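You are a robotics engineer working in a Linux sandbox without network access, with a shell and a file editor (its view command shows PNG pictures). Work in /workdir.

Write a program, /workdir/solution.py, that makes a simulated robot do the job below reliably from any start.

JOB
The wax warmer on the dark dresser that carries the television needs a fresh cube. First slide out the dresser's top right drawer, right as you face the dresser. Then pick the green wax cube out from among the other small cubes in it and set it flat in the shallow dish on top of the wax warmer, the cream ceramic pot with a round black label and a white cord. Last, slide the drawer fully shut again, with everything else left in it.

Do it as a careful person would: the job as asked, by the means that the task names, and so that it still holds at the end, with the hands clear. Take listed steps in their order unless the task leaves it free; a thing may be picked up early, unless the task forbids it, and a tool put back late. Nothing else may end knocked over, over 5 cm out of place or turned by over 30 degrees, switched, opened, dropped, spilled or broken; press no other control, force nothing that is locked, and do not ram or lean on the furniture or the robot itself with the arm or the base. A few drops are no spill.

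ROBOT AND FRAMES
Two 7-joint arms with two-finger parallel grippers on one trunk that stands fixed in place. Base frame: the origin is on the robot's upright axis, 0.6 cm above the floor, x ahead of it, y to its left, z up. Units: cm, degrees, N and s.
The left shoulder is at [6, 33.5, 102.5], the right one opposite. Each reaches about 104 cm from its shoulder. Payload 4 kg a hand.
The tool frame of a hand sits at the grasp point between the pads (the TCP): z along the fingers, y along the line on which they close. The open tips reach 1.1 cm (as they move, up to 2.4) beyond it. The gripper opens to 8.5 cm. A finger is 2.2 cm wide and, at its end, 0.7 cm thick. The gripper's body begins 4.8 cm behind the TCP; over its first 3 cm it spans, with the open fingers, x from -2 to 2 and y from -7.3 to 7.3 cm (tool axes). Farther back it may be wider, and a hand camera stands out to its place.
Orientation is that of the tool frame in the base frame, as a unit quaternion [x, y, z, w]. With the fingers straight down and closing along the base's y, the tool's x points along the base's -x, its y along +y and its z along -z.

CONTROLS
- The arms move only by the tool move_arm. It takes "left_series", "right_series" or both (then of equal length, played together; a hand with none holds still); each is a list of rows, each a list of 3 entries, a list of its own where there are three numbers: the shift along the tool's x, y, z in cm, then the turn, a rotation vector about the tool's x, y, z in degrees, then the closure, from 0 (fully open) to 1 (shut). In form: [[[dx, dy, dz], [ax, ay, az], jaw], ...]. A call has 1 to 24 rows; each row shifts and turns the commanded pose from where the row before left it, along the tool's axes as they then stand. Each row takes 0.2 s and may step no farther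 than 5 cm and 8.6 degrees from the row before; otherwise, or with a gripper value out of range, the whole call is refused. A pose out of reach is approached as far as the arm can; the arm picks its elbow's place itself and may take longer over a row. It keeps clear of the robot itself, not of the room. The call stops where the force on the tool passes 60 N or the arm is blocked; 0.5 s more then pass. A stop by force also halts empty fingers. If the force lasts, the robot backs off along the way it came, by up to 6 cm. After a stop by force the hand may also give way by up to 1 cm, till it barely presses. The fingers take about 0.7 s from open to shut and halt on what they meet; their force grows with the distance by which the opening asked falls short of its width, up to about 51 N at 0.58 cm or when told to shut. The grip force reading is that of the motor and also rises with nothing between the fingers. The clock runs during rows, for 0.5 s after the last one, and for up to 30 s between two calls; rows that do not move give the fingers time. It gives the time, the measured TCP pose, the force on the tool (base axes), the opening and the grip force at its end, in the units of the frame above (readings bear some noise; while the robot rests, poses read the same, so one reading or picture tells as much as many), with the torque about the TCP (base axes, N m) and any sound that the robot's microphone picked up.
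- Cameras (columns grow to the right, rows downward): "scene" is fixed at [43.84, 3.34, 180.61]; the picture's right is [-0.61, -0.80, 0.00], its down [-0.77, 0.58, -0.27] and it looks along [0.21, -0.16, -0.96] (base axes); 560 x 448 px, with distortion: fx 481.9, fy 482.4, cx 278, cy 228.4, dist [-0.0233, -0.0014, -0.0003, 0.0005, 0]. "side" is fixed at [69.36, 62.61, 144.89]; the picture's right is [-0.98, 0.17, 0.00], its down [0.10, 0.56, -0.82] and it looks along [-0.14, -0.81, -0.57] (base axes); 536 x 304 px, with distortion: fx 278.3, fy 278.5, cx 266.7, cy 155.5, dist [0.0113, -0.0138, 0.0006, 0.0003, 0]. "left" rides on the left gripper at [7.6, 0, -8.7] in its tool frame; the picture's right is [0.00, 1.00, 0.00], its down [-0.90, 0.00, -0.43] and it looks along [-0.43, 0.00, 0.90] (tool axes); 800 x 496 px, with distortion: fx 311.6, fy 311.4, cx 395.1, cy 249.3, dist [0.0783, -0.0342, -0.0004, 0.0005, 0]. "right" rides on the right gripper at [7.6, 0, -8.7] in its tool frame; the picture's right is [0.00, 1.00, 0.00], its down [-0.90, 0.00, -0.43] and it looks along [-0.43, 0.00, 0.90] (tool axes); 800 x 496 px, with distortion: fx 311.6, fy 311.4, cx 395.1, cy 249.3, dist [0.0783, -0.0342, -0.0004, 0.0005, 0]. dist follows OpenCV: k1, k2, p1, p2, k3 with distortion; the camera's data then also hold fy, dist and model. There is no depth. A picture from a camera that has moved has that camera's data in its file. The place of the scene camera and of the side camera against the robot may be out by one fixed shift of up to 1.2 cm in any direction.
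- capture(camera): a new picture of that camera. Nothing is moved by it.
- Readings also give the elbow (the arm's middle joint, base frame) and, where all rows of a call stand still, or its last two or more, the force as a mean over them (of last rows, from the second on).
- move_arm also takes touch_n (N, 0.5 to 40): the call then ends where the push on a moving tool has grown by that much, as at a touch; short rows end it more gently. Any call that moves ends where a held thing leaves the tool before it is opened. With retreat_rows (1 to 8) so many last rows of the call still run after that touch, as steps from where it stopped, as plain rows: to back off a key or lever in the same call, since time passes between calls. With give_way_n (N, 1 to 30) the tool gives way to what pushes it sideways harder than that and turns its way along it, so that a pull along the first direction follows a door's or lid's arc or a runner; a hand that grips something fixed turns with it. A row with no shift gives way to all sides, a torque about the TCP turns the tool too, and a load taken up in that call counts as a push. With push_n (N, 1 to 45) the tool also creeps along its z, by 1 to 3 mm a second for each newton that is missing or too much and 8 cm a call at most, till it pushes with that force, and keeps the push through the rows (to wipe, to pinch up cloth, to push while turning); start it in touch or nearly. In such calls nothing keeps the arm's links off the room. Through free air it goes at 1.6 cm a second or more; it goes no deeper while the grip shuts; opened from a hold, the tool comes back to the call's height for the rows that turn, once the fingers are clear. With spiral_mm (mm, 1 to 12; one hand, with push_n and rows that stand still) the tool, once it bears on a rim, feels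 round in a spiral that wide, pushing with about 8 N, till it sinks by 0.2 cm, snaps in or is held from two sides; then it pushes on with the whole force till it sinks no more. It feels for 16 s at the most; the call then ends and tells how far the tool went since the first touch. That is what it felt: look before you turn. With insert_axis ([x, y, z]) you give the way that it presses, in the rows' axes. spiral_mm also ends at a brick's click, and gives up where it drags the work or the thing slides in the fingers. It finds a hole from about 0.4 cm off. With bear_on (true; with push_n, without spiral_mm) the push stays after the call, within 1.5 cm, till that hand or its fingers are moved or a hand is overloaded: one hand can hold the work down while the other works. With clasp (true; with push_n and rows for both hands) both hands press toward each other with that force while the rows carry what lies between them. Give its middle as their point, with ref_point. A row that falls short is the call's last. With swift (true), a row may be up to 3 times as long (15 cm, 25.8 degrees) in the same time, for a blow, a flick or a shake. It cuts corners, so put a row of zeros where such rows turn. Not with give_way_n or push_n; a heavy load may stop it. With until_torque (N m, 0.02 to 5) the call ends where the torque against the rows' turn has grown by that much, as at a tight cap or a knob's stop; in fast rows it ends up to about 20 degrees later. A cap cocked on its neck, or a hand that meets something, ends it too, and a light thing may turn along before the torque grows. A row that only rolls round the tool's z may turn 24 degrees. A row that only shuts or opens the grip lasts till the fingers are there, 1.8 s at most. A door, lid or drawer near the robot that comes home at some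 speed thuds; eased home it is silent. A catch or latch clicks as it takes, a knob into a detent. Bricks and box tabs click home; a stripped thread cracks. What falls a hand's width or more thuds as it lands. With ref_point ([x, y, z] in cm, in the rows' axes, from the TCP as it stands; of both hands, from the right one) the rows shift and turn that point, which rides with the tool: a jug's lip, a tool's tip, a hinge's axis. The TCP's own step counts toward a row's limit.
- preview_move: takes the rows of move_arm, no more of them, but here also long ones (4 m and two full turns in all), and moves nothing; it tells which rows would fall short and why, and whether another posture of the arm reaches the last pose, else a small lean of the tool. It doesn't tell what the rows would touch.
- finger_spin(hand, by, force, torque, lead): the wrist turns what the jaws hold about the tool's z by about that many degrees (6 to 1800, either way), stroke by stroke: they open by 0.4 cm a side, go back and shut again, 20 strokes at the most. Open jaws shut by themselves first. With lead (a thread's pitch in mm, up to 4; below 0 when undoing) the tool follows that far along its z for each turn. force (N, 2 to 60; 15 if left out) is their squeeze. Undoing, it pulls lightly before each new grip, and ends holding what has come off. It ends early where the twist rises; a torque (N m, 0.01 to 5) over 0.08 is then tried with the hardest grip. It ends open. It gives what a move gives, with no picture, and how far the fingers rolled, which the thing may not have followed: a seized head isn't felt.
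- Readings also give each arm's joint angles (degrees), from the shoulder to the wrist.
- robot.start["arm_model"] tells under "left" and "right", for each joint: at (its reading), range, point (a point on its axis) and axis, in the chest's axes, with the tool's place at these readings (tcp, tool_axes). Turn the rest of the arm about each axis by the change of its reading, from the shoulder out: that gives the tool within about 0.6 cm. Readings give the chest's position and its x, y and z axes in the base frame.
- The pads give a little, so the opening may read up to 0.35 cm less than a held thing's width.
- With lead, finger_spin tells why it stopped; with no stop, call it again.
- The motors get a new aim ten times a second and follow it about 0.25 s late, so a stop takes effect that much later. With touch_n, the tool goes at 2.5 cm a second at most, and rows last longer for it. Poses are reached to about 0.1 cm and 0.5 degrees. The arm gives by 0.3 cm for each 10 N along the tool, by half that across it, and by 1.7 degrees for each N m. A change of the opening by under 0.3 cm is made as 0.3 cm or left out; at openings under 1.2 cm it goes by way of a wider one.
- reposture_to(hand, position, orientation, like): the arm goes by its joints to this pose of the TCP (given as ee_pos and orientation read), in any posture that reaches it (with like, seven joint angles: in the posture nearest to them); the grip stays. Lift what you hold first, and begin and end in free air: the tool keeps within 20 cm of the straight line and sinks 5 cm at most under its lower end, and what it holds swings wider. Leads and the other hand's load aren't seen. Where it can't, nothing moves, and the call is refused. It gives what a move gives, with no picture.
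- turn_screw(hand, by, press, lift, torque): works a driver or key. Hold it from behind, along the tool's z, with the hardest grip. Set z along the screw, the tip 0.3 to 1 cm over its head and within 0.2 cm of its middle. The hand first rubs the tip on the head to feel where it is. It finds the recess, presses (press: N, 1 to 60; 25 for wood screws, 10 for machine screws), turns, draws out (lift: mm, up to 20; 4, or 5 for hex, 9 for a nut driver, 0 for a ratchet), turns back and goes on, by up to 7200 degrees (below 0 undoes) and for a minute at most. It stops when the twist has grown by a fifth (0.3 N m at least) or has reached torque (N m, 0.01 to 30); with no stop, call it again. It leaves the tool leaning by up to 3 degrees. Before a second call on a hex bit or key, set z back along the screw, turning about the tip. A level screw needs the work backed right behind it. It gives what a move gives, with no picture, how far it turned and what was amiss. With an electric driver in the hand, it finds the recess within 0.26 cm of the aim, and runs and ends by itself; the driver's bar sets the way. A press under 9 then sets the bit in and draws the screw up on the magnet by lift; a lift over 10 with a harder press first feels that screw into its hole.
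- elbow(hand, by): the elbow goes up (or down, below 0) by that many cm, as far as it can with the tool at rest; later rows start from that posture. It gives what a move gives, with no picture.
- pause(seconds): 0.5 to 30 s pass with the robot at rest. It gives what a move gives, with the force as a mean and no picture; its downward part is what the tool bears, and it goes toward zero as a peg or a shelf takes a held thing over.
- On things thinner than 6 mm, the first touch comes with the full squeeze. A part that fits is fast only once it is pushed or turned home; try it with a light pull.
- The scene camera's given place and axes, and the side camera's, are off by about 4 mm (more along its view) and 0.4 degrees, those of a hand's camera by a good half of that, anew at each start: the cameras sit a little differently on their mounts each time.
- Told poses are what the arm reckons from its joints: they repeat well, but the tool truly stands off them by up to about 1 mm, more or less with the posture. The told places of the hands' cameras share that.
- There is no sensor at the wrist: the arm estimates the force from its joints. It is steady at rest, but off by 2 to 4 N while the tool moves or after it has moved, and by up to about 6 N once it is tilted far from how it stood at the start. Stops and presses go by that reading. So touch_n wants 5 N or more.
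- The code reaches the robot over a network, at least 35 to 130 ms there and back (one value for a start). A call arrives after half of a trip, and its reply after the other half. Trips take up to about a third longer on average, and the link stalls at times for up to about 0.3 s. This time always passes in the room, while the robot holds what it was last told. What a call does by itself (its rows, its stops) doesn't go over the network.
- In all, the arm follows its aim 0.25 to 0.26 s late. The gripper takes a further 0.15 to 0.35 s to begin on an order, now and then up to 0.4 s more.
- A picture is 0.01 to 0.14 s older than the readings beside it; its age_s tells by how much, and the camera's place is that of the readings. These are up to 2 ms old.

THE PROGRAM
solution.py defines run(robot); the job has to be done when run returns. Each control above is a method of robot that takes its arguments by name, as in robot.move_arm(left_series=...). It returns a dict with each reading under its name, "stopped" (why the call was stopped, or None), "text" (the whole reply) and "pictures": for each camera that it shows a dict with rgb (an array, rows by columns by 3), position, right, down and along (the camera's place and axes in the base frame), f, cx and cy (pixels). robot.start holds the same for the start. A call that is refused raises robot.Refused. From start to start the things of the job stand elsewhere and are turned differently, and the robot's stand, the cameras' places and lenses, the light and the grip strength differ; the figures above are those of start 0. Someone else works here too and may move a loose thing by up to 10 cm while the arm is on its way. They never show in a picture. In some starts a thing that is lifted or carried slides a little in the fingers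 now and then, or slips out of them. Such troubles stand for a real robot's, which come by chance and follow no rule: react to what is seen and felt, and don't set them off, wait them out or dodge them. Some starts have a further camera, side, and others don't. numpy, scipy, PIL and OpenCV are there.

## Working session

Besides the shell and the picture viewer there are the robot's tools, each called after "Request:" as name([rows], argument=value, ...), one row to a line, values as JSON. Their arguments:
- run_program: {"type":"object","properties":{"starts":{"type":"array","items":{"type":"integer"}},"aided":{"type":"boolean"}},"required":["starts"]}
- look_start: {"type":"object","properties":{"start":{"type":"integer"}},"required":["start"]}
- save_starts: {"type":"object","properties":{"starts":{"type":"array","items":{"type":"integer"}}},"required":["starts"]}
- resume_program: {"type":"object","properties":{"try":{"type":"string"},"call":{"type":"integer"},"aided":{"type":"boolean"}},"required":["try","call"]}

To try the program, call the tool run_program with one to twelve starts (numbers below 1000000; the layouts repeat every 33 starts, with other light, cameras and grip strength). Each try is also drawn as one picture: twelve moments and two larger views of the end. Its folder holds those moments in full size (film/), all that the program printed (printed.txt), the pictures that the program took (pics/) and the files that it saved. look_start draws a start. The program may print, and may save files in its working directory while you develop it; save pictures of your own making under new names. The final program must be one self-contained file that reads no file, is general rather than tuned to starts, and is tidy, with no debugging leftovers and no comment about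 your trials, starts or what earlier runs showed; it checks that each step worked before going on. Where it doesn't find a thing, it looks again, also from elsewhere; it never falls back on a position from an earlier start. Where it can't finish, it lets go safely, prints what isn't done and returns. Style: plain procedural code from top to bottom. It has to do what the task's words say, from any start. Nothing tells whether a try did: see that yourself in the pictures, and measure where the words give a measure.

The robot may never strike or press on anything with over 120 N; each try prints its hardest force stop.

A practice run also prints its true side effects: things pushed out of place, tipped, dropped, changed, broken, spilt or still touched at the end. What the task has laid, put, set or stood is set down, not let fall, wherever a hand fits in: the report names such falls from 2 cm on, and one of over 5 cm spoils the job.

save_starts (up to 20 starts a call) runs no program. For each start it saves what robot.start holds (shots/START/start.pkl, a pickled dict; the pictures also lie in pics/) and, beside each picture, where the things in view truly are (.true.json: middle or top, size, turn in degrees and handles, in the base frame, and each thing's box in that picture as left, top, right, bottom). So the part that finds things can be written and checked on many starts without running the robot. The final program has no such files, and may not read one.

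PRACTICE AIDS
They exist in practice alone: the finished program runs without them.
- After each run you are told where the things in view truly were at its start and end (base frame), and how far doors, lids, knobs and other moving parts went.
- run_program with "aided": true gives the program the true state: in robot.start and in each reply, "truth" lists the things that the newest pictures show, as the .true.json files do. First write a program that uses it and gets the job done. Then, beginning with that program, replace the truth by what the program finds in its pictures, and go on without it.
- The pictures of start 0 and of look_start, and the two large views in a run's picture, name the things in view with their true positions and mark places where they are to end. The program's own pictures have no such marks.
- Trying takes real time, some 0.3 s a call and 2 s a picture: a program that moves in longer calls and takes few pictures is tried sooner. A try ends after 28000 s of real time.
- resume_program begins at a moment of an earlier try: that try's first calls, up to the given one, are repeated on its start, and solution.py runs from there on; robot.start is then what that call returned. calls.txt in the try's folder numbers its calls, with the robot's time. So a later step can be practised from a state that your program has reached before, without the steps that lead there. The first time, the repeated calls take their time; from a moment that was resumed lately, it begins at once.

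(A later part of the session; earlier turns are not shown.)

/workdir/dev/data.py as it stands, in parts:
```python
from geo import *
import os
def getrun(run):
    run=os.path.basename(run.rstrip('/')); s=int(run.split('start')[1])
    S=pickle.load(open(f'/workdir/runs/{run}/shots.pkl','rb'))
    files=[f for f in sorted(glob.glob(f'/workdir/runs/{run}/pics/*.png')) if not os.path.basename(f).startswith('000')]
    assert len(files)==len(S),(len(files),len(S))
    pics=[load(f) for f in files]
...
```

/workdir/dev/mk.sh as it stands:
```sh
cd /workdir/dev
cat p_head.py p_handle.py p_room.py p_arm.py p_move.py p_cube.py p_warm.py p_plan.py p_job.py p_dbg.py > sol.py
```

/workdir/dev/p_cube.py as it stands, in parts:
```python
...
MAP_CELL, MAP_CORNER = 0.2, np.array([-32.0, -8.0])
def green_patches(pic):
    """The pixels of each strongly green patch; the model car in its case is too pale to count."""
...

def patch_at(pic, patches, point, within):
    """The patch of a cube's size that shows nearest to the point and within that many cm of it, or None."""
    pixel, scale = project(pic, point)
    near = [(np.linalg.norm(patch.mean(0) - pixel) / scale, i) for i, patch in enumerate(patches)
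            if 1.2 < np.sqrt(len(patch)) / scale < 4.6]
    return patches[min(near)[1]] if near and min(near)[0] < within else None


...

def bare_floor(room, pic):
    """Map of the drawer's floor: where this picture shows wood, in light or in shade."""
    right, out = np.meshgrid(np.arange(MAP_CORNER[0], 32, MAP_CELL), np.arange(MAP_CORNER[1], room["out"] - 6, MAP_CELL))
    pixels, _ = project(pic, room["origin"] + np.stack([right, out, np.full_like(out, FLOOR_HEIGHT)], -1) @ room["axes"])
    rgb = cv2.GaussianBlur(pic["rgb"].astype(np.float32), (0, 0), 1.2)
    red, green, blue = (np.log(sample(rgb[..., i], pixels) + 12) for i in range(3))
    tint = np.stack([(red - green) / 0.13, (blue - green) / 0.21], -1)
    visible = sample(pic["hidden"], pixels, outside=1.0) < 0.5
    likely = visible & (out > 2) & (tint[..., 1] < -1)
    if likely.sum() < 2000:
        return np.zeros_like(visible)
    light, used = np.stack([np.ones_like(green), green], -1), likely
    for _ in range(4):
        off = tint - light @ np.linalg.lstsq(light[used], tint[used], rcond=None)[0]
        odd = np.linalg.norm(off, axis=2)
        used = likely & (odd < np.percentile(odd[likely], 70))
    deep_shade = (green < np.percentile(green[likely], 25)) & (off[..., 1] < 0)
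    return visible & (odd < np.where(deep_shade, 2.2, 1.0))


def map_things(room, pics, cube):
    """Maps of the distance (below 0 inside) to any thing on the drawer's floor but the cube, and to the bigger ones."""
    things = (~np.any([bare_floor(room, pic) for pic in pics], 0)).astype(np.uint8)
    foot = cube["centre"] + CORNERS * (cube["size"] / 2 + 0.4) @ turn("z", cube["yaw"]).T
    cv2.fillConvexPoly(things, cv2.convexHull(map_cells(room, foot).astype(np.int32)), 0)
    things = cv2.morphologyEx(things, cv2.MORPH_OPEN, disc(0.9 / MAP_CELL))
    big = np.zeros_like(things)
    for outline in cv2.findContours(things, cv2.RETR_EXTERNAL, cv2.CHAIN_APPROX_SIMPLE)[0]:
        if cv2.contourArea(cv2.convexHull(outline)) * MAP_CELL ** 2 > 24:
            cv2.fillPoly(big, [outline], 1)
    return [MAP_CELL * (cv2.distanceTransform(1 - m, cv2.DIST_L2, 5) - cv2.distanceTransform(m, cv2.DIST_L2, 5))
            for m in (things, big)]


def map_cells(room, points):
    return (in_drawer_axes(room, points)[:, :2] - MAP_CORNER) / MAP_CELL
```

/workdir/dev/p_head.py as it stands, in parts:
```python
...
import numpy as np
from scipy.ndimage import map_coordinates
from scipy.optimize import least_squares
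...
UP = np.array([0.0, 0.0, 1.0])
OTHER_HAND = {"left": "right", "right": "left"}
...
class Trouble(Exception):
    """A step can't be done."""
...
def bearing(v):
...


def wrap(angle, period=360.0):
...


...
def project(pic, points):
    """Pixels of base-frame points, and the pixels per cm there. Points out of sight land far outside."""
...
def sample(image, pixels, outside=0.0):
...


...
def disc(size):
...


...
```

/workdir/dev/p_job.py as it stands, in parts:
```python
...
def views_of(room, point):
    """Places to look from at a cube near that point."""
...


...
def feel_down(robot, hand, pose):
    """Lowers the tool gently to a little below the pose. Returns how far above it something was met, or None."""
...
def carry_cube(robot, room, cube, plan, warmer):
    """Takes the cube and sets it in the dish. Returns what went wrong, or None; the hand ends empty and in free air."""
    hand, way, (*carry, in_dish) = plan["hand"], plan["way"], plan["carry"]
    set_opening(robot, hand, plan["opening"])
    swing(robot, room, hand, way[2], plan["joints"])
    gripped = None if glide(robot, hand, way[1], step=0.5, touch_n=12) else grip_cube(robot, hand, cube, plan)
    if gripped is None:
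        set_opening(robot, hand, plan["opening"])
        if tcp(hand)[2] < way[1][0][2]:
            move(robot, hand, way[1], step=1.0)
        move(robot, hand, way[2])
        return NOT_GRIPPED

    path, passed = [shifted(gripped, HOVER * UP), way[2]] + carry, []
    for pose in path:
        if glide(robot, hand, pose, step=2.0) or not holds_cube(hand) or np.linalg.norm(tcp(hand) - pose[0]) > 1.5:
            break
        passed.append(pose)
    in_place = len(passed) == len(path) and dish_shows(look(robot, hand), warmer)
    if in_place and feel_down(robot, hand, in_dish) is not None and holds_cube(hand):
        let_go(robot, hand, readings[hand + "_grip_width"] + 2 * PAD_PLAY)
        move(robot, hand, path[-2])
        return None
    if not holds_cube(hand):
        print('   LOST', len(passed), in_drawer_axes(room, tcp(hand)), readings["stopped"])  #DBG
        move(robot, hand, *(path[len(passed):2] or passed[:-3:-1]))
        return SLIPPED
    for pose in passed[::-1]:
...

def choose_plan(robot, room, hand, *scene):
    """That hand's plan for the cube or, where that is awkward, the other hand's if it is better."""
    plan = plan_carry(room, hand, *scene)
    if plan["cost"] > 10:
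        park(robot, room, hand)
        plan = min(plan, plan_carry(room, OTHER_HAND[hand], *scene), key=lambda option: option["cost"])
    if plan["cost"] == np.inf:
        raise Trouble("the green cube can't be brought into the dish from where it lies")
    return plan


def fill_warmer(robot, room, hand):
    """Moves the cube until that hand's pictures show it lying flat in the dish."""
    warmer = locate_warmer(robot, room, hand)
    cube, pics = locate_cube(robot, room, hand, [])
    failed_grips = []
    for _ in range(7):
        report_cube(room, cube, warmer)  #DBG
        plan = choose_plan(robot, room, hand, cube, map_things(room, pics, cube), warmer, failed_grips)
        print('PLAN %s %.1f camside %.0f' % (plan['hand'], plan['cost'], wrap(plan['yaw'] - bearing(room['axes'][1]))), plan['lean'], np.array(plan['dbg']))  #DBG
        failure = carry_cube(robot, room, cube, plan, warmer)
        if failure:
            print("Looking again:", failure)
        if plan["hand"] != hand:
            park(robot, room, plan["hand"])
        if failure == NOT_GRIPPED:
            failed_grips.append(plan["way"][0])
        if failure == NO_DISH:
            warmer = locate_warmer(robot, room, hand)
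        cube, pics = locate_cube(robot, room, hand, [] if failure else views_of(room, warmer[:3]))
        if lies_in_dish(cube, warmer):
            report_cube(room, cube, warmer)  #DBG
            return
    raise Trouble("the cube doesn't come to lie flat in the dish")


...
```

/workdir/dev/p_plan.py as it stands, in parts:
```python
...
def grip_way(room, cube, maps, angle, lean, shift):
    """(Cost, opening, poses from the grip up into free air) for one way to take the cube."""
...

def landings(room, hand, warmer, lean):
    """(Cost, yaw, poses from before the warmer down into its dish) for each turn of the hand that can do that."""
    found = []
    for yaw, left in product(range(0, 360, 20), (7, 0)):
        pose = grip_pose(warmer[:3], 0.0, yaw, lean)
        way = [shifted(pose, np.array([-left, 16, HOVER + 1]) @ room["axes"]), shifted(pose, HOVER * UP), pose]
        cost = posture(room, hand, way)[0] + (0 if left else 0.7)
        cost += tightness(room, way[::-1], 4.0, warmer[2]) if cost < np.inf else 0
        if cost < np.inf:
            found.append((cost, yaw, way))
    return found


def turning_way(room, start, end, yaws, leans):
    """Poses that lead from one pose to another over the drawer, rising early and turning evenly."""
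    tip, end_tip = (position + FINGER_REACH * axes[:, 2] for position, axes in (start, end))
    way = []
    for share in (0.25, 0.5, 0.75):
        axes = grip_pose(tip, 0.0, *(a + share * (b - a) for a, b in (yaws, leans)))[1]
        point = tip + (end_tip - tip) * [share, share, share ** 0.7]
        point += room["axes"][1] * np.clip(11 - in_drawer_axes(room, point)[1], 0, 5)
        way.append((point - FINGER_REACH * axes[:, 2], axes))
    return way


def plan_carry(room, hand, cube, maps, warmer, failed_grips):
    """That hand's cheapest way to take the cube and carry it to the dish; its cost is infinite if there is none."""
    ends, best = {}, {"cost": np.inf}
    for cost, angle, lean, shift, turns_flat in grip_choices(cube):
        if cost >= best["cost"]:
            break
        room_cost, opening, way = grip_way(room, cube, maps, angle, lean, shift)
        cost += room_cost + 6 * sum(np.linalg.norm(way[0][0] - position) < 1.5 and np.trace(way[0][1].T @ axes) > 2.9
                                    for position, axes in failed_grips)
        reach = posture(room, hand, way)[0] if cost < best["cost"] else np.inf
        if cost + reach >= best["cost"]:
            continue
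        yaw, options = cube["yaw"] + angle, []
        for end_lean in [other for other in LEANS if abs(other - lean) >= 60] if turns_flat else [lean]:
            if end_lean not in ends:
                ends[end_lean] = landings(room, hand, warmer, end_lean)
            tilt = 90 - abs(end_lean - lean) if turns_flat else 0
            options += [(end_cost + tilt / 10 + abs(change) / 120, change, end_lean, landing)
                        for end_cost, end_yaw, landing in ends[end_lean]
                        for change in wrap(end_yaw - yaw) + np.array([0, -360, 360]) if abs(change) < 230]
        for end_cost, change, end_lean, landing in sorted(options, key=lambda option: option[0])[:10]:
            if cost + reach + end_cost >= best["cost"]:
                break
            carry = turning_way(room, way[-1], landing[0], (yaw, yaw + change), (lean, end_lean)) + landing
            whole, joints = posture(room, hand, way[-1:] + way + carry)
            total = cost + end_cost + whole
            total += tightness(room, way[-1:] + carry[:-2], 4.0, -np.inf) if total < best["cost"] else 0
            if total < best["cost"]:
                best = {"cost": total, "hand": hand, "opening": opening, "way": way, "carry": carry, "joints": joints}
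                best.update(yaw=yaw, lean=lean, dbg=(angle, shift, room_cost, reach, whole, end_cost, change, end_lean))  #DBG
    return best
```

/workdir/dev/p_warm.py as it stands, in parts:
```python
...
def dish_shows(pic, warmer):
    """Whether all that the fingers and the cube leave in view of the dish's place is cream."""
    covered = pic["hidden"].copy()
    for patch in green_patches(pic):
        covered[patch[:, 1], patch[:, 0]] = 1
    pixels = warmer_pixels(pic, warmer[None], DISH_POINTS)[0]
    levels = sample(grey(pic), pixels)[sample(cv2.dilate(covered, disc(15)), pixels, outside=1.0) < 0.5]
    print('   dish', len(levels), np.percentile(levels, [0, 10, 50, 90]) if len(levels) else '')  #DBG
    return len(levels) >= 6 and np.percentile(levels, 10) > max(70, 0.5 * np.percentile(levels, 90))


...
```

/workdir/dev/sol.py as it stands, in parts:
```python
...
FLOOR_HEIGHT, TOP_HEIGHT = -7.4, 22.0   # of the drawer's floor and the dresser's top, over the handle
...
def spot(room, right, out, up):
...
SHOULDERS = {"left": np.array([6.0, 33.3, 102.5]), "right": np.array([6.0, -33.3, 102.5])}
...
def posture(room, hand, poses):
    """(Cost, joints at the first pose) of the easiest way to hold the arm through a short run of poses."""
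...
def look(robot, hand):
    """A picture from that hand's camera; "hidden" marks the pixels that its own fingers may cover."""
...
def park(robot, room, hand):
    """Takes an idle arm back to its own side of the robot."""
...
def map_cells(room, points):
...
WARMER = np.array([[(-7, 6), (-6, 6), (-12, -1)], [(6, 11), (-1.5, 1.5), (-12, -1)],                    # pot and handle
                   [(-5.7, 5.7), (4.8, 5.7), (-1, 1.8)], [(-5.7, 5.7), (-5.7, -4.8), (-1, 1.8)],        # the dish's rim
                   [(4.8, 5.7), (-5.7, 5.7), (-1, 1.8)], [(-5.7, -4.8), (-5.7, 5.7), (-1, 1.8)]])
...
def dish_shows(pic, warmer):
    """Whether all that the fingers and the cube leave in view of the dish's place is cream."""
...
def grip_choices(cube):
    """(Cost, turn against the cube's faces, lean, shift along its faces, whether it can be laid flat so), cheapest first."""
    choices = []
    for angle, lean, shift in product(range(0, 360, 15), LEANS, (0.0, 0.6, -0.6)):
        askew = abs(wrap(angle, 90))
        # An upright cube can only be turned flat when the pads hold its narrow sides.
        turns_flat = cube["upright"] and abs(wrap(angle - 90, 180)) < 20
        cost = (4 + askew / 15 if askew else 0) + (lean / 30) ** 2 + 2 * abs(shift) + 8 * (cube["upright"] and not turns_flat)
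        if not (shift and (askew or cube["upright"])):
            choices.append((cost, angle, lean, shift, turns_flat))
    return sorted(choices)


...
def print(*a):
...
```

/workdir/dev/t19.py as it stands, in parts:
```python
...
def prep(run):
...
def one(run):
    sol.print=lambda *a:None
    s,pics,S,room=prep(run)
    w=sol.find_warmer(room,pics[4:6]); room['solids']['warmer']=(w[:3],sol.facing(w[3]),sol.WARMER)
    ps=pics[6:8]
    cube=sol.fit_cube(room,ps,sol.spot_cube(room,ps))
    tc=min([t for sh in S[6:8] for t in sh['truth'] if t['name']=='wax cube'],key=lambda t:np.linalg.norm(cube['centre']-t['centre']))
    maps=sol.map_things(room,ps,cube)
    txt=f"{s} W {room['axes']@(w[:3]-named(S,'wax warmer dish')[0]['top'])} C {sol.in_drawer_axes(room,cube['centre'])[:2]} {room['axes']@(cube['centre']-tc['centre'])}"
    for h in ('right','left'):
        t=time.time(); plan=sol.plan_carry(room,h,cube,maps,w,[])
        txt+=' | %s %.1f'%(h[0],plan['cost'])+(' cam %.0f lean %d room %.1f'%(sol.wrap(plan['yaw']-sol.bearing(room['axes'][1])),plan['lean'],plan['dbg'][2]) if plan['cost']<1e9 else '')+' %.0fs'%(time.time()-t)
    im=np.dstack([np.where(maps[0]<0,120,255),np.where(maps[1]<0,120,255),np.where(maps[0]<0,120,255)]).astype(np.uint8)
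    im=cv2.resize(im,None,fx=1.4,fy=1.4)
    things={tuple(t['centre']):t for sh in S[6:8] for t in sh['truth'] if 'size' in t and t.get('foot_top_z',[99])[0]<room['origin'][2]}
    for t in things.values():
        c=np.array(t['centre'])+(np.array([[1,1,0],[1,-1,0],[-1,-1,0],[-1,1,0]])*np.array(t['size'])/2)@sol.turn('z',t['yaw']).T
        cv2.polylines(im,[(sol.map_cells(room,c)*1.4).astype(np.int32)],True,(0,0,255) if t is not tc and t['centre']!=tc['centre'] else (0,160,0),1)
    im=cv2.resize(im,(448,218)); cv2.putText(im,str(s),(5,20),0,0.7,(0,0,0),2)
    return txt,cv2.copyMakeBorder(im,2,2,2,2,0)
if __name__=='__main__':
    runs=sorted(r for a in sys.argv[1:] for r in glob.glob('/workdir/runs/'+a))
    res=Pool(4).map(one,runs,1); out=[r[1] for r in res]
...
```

View /workdir/dev/m1.png

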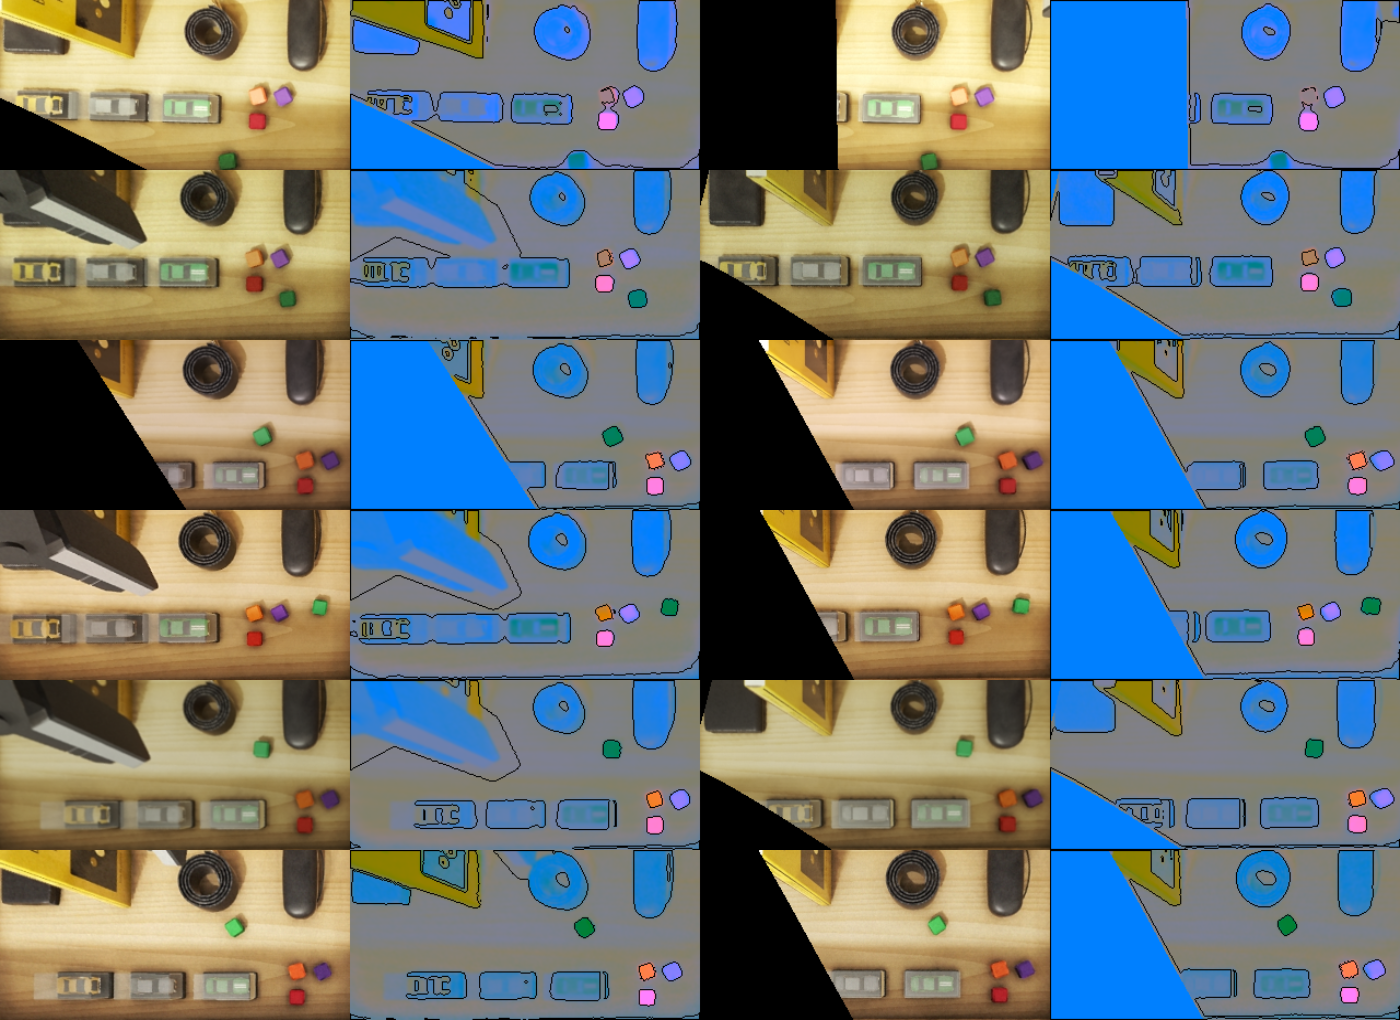

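```bash
cd /workdir/dev; python3 - <<'E'
s=open('p_cube.py').read()
i=s.index('def bare_floor'); j=s.index('def map_cells')
s=s[:i]+'''def covered_floor(room, pic):
    """Map of the drawer's floor: where this picture shows neither wood, in light or in shade, nor the green cube."""
    right, out = np.meshgrid(np.arange(MAP_CORNER[0], 32, MAP_CELL), np.arange(MAP_CORNER[1], room["out"] - 6, MAP_CELL))
    pixels, _ = project(pic, room["origin"] + np.stack([right, out, np.full_like(out, FLOOR_HEIGHT)], -1) @ room["axes"])
    rgb = cv2.GaussianBlur(pic["rgb"].astype(np.float32), (0, 0), 1.2)
    red, green, blue = (np.log(sample(rgb[..., i], pixels) + 12) for i in range(3))
    tint = np.stack([(red - green) / 0.085, (blue - green) / 0.21], -1)
    visible = sample(pic["hidden"], pixels, outside=1.0) < 0.5
    likely = visible & (out > 2) & (tint[..., 1] < -1)
    if likely.sum() < 2000:
        return np.ones_like(visible)
    light, used = np.stack([np.ones_like(green), green], -1), likely
    for _ in range(4):
        off = tint - light @ np.linalg.lstsq(light[used], tint[used], rcond=None)[0]
        used = likely & (np.linalg.norm(off, axis=2) < np.percentile(np.linalg.norm(off[likely], axis=1), 70))
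    # The front wall's shade has a tint of its own.
    shade = out[:, 0] > room["out"] - 8.6
    off[shade] -= median_filter(off[shade], size=(1, int(9 / MAP_CELL), 1))
    odd = visible & (np.linalg.norm(off, axis=2) > 1) & (sample(green_mask(pic, 9), pixels) < 0.5)
    # Wood shows through the clear cases, so gaps between greyish places are filled.
    greyish = cv2.morphologyEx((odd & (off[..., 0] < 0)).astype(np.uint8), cv2.MORPH_CLOSE, disc(2.6 / MAP_CELL))
    return odd | ~visible | (greyish > 0)


def map_things(room, pics):
    """Maps of the distance (below 0 inside) to any thing on the drawer's floor but the cube, and to the bigger ones."""
    things = np.all([covered_floor(room, pic) for pic in pics], 0).astype(np.uint8)
    things = cv2.morphologyEx(things, cv2.MORPH_OPEN, disc(0.9 / MAP_CELL))
    big = np.zeros_like(things)
    for outline in cv2.findContours(things, cv2.RETR_EXTERNAL, cv2.CHAIN_APPROX_SIMPLE)[0]:
        if cv2.contourArea(cv2.convexHull(outline)) * MAP_CELL ** 2 > 24:
            cv2.fillPoly(big, [outline], 1)
    return [MAP_CELL * (cv2.distanceTransform(1 - m, cv2.DIST_L2, 5) - cv2.distanceTransform(m, cv2.DIST_L2, 5))
            for m in (things, big)]


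'''+s[j:]
s=s.replace('''def patch_at(''','''def green_mask(pic, margin):
    mask = np.zeros(pic["rgb"].shape[:2], np.float32)
    for patch in green_patches(pic):
        mask[patch[:, 1], patch[:, 0]] = 1
    return cv2.dilate(mask, disc(margin))


def patch_at(''')
open('p_cube.py','w').write(s)
def sub(f,a,b):
    s=open(f).read(); assert s.count(a)==1,(f,a,s.count(a)); open(f,'w').write(s.replace(a,b))
sub('p_head.py','import map_coordinates','import map_coordinates, median_filter')
sub('p_warm.py','''    covered = pic["hidden"].copy()
    for patch in green_patches(pic):
        covered[patch[:, 1], patch[:, 0]] = 1
''','''    covered = np.maximum(cv2.dilate(pic["hidden"], disc(15)), green_mask(pic, 15))
''')
sub('p_warm.py','sample(cv2.dilate(covered, disc(15)), pixels, outside=1.0)','sample(covered, pixels, outside=1.0)')
sub('p_job.py','map_things(room, pics, cube)','map_things(room, pics)')
sub('t19.py','map_things(room,ps,cube)','map_things(room,ps)')
sub('t19.py',"for h in ('right','left'):","for h in (('right','left') if os.environ.get('PLAN') else ()):")
E
sh mk.sh; OMP_NUM_THREADS=1 python3 t19.py '013_*' '014_*' >/dev/null
```

```text
(no output)
```

View /workdir/dev/m1.png

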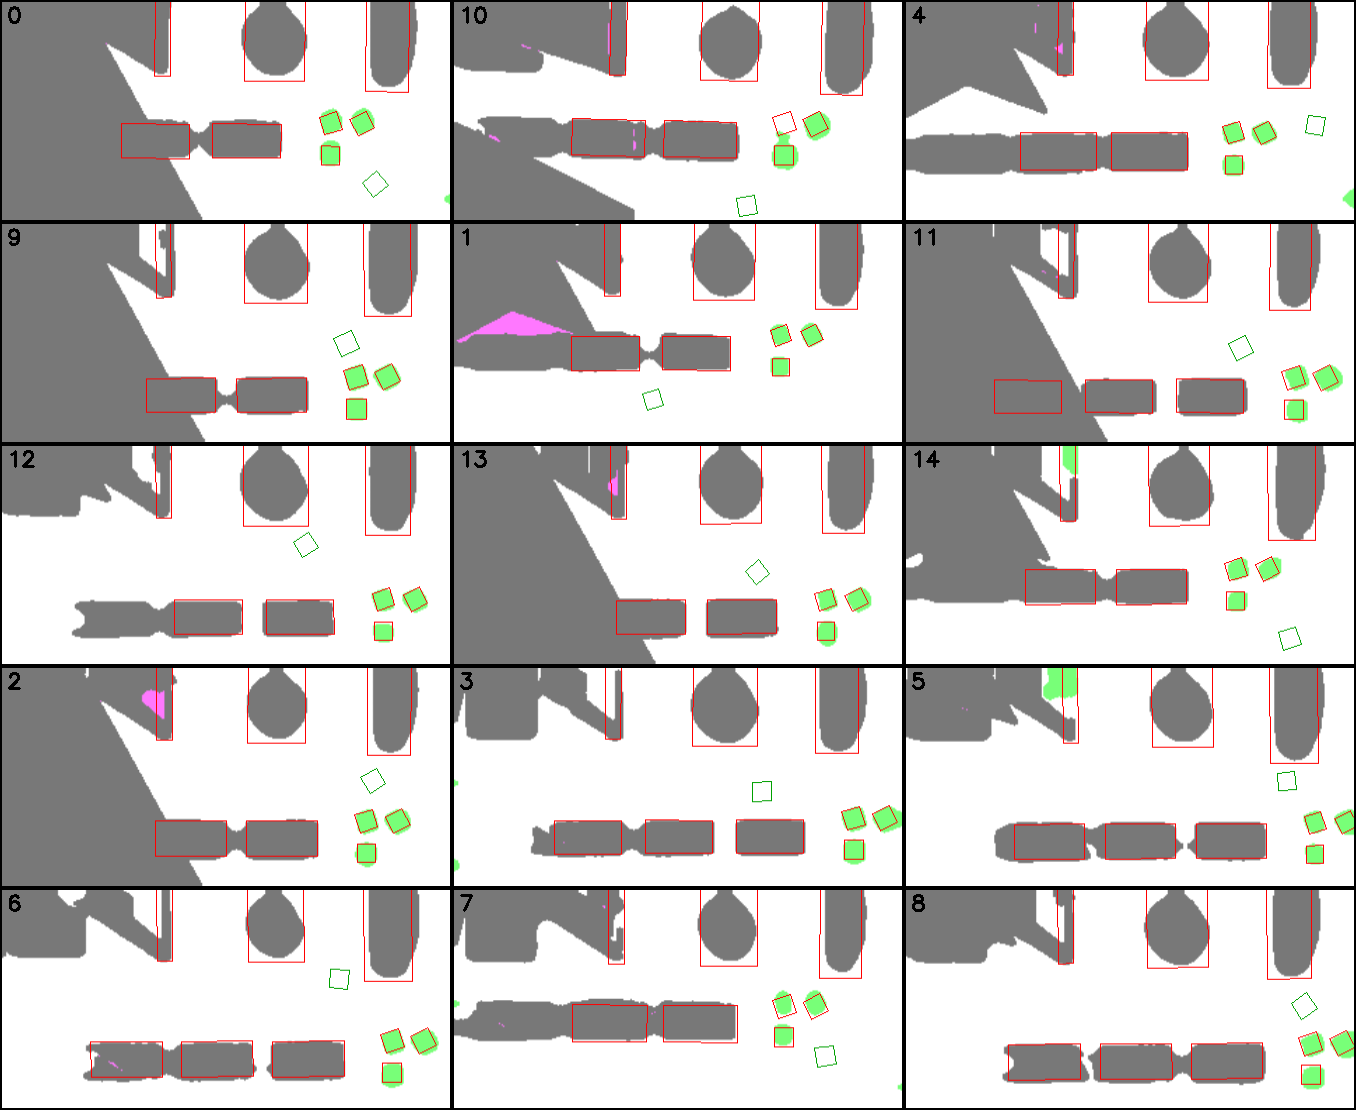

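```bash
cd /workdir/dev; cat > t20.py <<'E'
from t19 import *
import inspect
src=inspect.getsource(sol.covered_floor).replace('    return odd |','    DBG.update(locals())\n    return odd |')
sol.DBG={}; exec(src,sol.__dict__)
for run in sorted(r for a in sys.argv[1:] for r in glob.glob('/workdir/runs/'+a)):
    s,pics,S,room=prep(run); txt=str(s)
    for p,sh in zip(pics[6:8],S[6:8]):
        b=sol.covered_floor(room,p); D=sol.DBG
        cs=[t for t in sh['truth'] if t['name']=='wax cube']
        v=[]
        for t in cs:
            c=sol.map_cells(room,np.array([t['centre']]))[0].astype(int)
            w=np.s_[c[1]-3:c[1]+4,c[0]-3:c[0]+4]
            v.append((np.median(D['off'][w].reshape(-1,2),0),[int(np.exp(np.median(D[k][w]))-12) for k in('red','green','blue')]))
        o=max(v,key=lambda x:x[1][0]+x[1][1]-3*x[1][2]*0 if x[1][0]>x[1][1] else 0)
        wood=D['off'][(cv2.dilate(b.astype(np.uint8),sol.disc(11))==0)&(D['out']>0)]
        txt+=f' | {o[0]} {o[1]} wood r {np.percentile(wood[:,0],[1,99,99.9])}'
    print(txt)
E
python3 t20.py '013_*' '014_start[7123]'
```

```text
0 | [ 2.43 -1.01] [230, 162, 75] wood r [-5.55  0.27  0.32] | [ 2.11 -1.33] [254, 183, 78] wood r [-2.42  0.3   0.34]
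10 | [1.22 0.25] [254, 211, 159] wood r [-0.14  0.19  0.22] | [0.57 0.21] [254, 224, 164] wood r [-0.21  0.25  0.28]
4 | [ 3.29 -2.7 ] [227, 127, 35] wood r [-3.7   0.25  0.38] | [ 3.63 -3.32] [227, 121, 28] wood r [-7.84  0.3   0.36]
9 | [ 4.49 -1.2 ] [196, 98, 48] wood r [-8.05  0.22  0.3 ] | [ 4.84 -1.13] [177, 83, 40] wood r [-7.46  0.3   0.34]
1 | [2.16 0.34] [233, 173, 115] wood r [-4.01  0.25  0.3 ] | [ 2.18 -0.17] [230, 171, 106] wood r [-0.56  0.27  0.3 ]
2 | [ 5.27 -0.99] [205, 89, 39] wood r [-7.6   0.28  0.33] | [ 5.65 -0.87] [208, 85, 38] wood r [-6.78  0.34  0.39]
3 | [4.41 0.16] [201, 94, 54] wood r [-6.    0.25  0.32] | [4.24 0.2 ] [199, 94, 53] wood r [-3.51  0.24  0.33]
7 | [ 1.97 -0.68] [200, 140, 67] wood r [-3.99  0.25  0.34] | [ 1.78 -0.94] [189, 138, 65] wood r [-3.51  0.26  0.34]
```

```bash
cd /workdir/dev; python3 - <<'E'
def sub(f,a,b):
    s=open(f).read(); assert s.count(a)==1,(f,a,s.count(a)); open(f,'w').write(s.replace(a,b))
sub('p_cube.py','''    odd = visible & (np.linalg.norm(off, axis=2) > 1) & (sample(green_mask(pic, 9), pixels) < 0.5)
''','''    washed_out_orange = (red > np.log(260)) & (off[..., 0] > 0.38)
    odd = visible & ((np.linalg.norm(off, axis=2) > 1) | washed_out_orange) & (sample(green_mask(pic, 9), pixels) < 0.5)
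''')
sub('p_plan.py','def landings(room, hand, warmer, lean):','def dish_landings(room, hand, warmer, lean):')
sub('p_plan.py','''def turning_way(''','''def free_place(room, cube, maps):
    """The cube as it would lie flat on the roomiest part of the drawer's floor on the warmer's side."""
    size = np.sort(cube["size"])[::-1]
    places = np.array([spot(room, right, out, FLOOR_HEIGHT + size[2] / 2) for right in range(6, 25) for out in range(8, 17)])
    centre = places[sample(maps[0], map_cells(room, places)).argmax()]
    return {"centre": centre, "yaw": bearing(room["axes"][0]), "size": size, "upright": False}


def floor_landings(room, hand, place, maps, lean):
    """The same for a free place on the drawer's floor."""
    found = []
    for angle in range(0, 360, 30):
        cost, _, way = grip_way(room, dict(place, yaw=place["yaw"] + angle), maps, 0, lean, 0.0)
        cost += posture(room, hand, way)[0] if cost < np.inf else 0
        if cost < np.inf:
            found.append((cost, place["yaw"] + angle, way[::-1]))
    return found


def turning_way(''')
sub('p_plan.py','''def plan_carry(room, hand, cube, maps, warmer, failed_grips):
    """That hand's cheapest way to take the cube and carry it to the dish; its cost is infinite if there is none."""''',
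'''def plan_carry(room, hand, cube, maps, warmer, failed_grips, place=None):
    """That hand's cheapest way to carry the cube to the dish, or else to a given place; infinitely dear if there is none."""''')
sub('p_plan.py','''                ends[end_lean] = landings(room, hand, warmer, end_lean)
''','''                ends[end_lean] = (floor_landings(room, hand, place, maps, end_lean) if place
                                  else dish_landings(room, hand, warmer, end_lean))
''')
sub('p_plan.py','''best = {"cost": total, "hand": hand, "opening": opening, "way": way, "carry": carry, "joints": joints}''',
'''best = {"cost": total, "hand": hand, "joints": joints, "opening": opening,
                        "way": way, "carry": carry, "to_dish": place is None}''')
s=open('p_job.py').read()
i=s.index('def choose_plan'); j=s.index('def fill_warmer')
s=s[:i]+'''def choose_plan(robot, room, hand, cube, maps, warmer, failed_grips):
    """That hand's plan. Where it is awkward, the other hand may do better, or the cube is first laid in a free place."""
    plan = plan_carry(room, hand, cube, maps, warmer, failed_grips)
    if plan["cost"] > 12:
        park(robot, room, hand)
        place = free_place(room, cube, maps)
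        second_leg = 4 + plan_carry(room, hand, place, maps, warmer, [])["cost"]
        plans = [plan, plan_carry(room, OTHER_HAND[hand], cube, maps, warmer, failed_grips)]
        for either in OTHER_HAND:
            first_leg = plan_carry(room, either, cube, maps, warmer, failed_grips, place)
            plans.append(dict(first_leg, cost=first_leg["cost"] + second_leg))
        print('   plans', [round(p['cost'], 1) for p in plans])  #DBG
        plan = min(plans, key=lambda option: option["cost"])
    if plan["cost"] == np.inf:
        raise Trouble("the green cube can't be brought into the dish from where it lies")
    return plan


'''+s[j:]
open('p_job.py','w').write(s)
sub('p_job.py','''and dish_shows(look(robot, hand), warmer)''','''and (not plan["to_dish"] or dish_shows(look(robot, hand), warmer))''')
sub('p_job.py','''(*carry, in_dish) = plan''','''(*carry, end) = plan''')
sub('p_job.py','''feel_down(robot, hand, in_dish)''','''feel_down(robot, hand, end)''')
sub('p_job.py','''views_of(room, warmer[:3]))''','''views_of(room, plan["carry"][-1][0] - 1.5 * UP))''')
sub('p_job.py',"""print('PLAN %s %.1f camside %.0f' % (plan['hand'], ""","""print('PLAN %s %s %.1f camside %.0f' % (plan['hand'], plan['to_dish'], """)
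sub('t19.py',"""    im=np.dstack(""","""    if os.environ.get('CH'):
        sol.park=lambda *a:None; sol.print=lambda *a:print(s,*a) if 'plans' in a[0] else None
        h=min(sol.SHOULDERS, key=lambda side: np.linalg.norm(sol.SHOULDERS[side] - sol.spot(room, 28, -5, 30)))
        t=time.time(); plan=sol.choose_plan(None,room,h,cube,maps,w,[])
        txt+=' | %s %s %.1f'%(plan['hand'],plan['to_dish'],plan['cost'])+' cam %.0f lean %d room %.1f'%(sol.wrap(plan['yaw']-sol.bearing(room['axes'][1])),plan['lean'],plan['dbg'][2])+' %.0fs'%(time.time()-t)
    im=np.dstack(""")
E
sh mk.sh; CH=1 OMP_NUM_THREADS=1 python3 t19.py '013_*' '014_*' | cut -d' ' -f1,2,3,4,5,6,7,8,9,10,11,12,13,14,15,16,17,18,19,20,21,22,23,24,25,26,27,28,29,30,31,32 | sed 's/W \[[^]]*\]//'
```

```text
10    plans [14.6, inf, 22.1, inf]
1    plans [29.7, 26.0, 11.4, inf]
0  C [21.36 17.49] [ 0.04 -0.29  0.  ] | right True 3.6 cam -142 lean -15 room 1.1 4s
10  C [ 9.83 21.07] [-0.03  0.21  0.09] | left True 14.6 cam -169 lean -25 room 7.4 11s
4  C [26.31  9.56] [-0.19  0.11  0.4 ] | right True 4.8 cam -98 lean -10 room 1.8 4s
9  C [17.17  8.92] [-0.02  0.03  0.09] | right True 0.5 cam 25 lean -10 room 0.0 5s
1  C [-3.95 16.74] [-0.37 -0.16 -0.01] | left False 11.4 cam -163 lean -10 room 2.0 23s
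11  C [16.16  9.5 ] [ 0.3  -0.02  0.12] | right True 2.4 cam 27 lean -10 room 0.6 7s
12  C [11.12  5.95] [-0.25 -0.02  0.01] | right True 1.8 cam 31 lean -25 room 0.2 3s
13  C [11.4   9.85] [ 0.03 -0.03 -0.2 ] | right True 6.6 cam 8 lean -5 room 0.1 14s
14  C [23.08 19.29] [ 0.25  0.01 -0.3 ] | right True 9.3 cam -163 lean -20 room 1.5 4s
2  C [21.03  7.97] [-0.02  0.03 -0.04] | right True 1.4 cam -57 lean -15 room 0.4 7s
3  C [12.08  9.65] [0.04 0.14 0.46] | right True 0.5 cam -1 lean -5 room 0.0 4s
5  C [22.19  7.83] [-0.21 -0.19 -0.19] | right True 0.9 cam 4 lean -15 room 0.2 2s
6  C [16.01  4.62] [-0.15  0.01  0.11] | right True 2.6 cam -4 lean -25 room 1.1 2s
7  C [20.89 15.17] [-0.18 -0.36  0.01] | right True 1.1 cam -174 lean -5 room 0.0 2s
8  C [25.09  8.51] [ 0.18  0.07 -0.08] | right True 1.3 cam -55 lean -15 room 0.1 1s
```

```bash
cd /workdir/dev; sed -i 's/cost = (4 + askew \/ 15 if askew else 0)/cost = (6 + askew \/ 15 if askew else 0)/' p_plan.py; sh mk.sh; python3 -c "import sol"; cp sol.py ../solution.py
cat > rep.sh <<'E'
cd /workdir/runs; for r in $1_*; do echo -n "$r: "; grep '^#  ' $r/moves.txt | grep -v 'POSTURE\|fit 2\|dish\|HOLD\|FRONT\|OUT felt\|slid to' | sed 's/stopped in row.*the tool got/STOP/; s/^#  *//; s/ F [-0-9.]* \[.*//; s/WARMER \[[^]]*\]/W/; s/array//; s/SHUT \([A-Za-z]*\) .* \([-0-9.]*\) *\]/SHUT \1 \2/; s/\(\.[0-9][0-9]\)[0-9]*/\1/g; s/low corner over floor/low/; s/  */ /g' | cut -c1-70 | tr '\n' '|'; echo; done
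E
```

```text
(no output)
```

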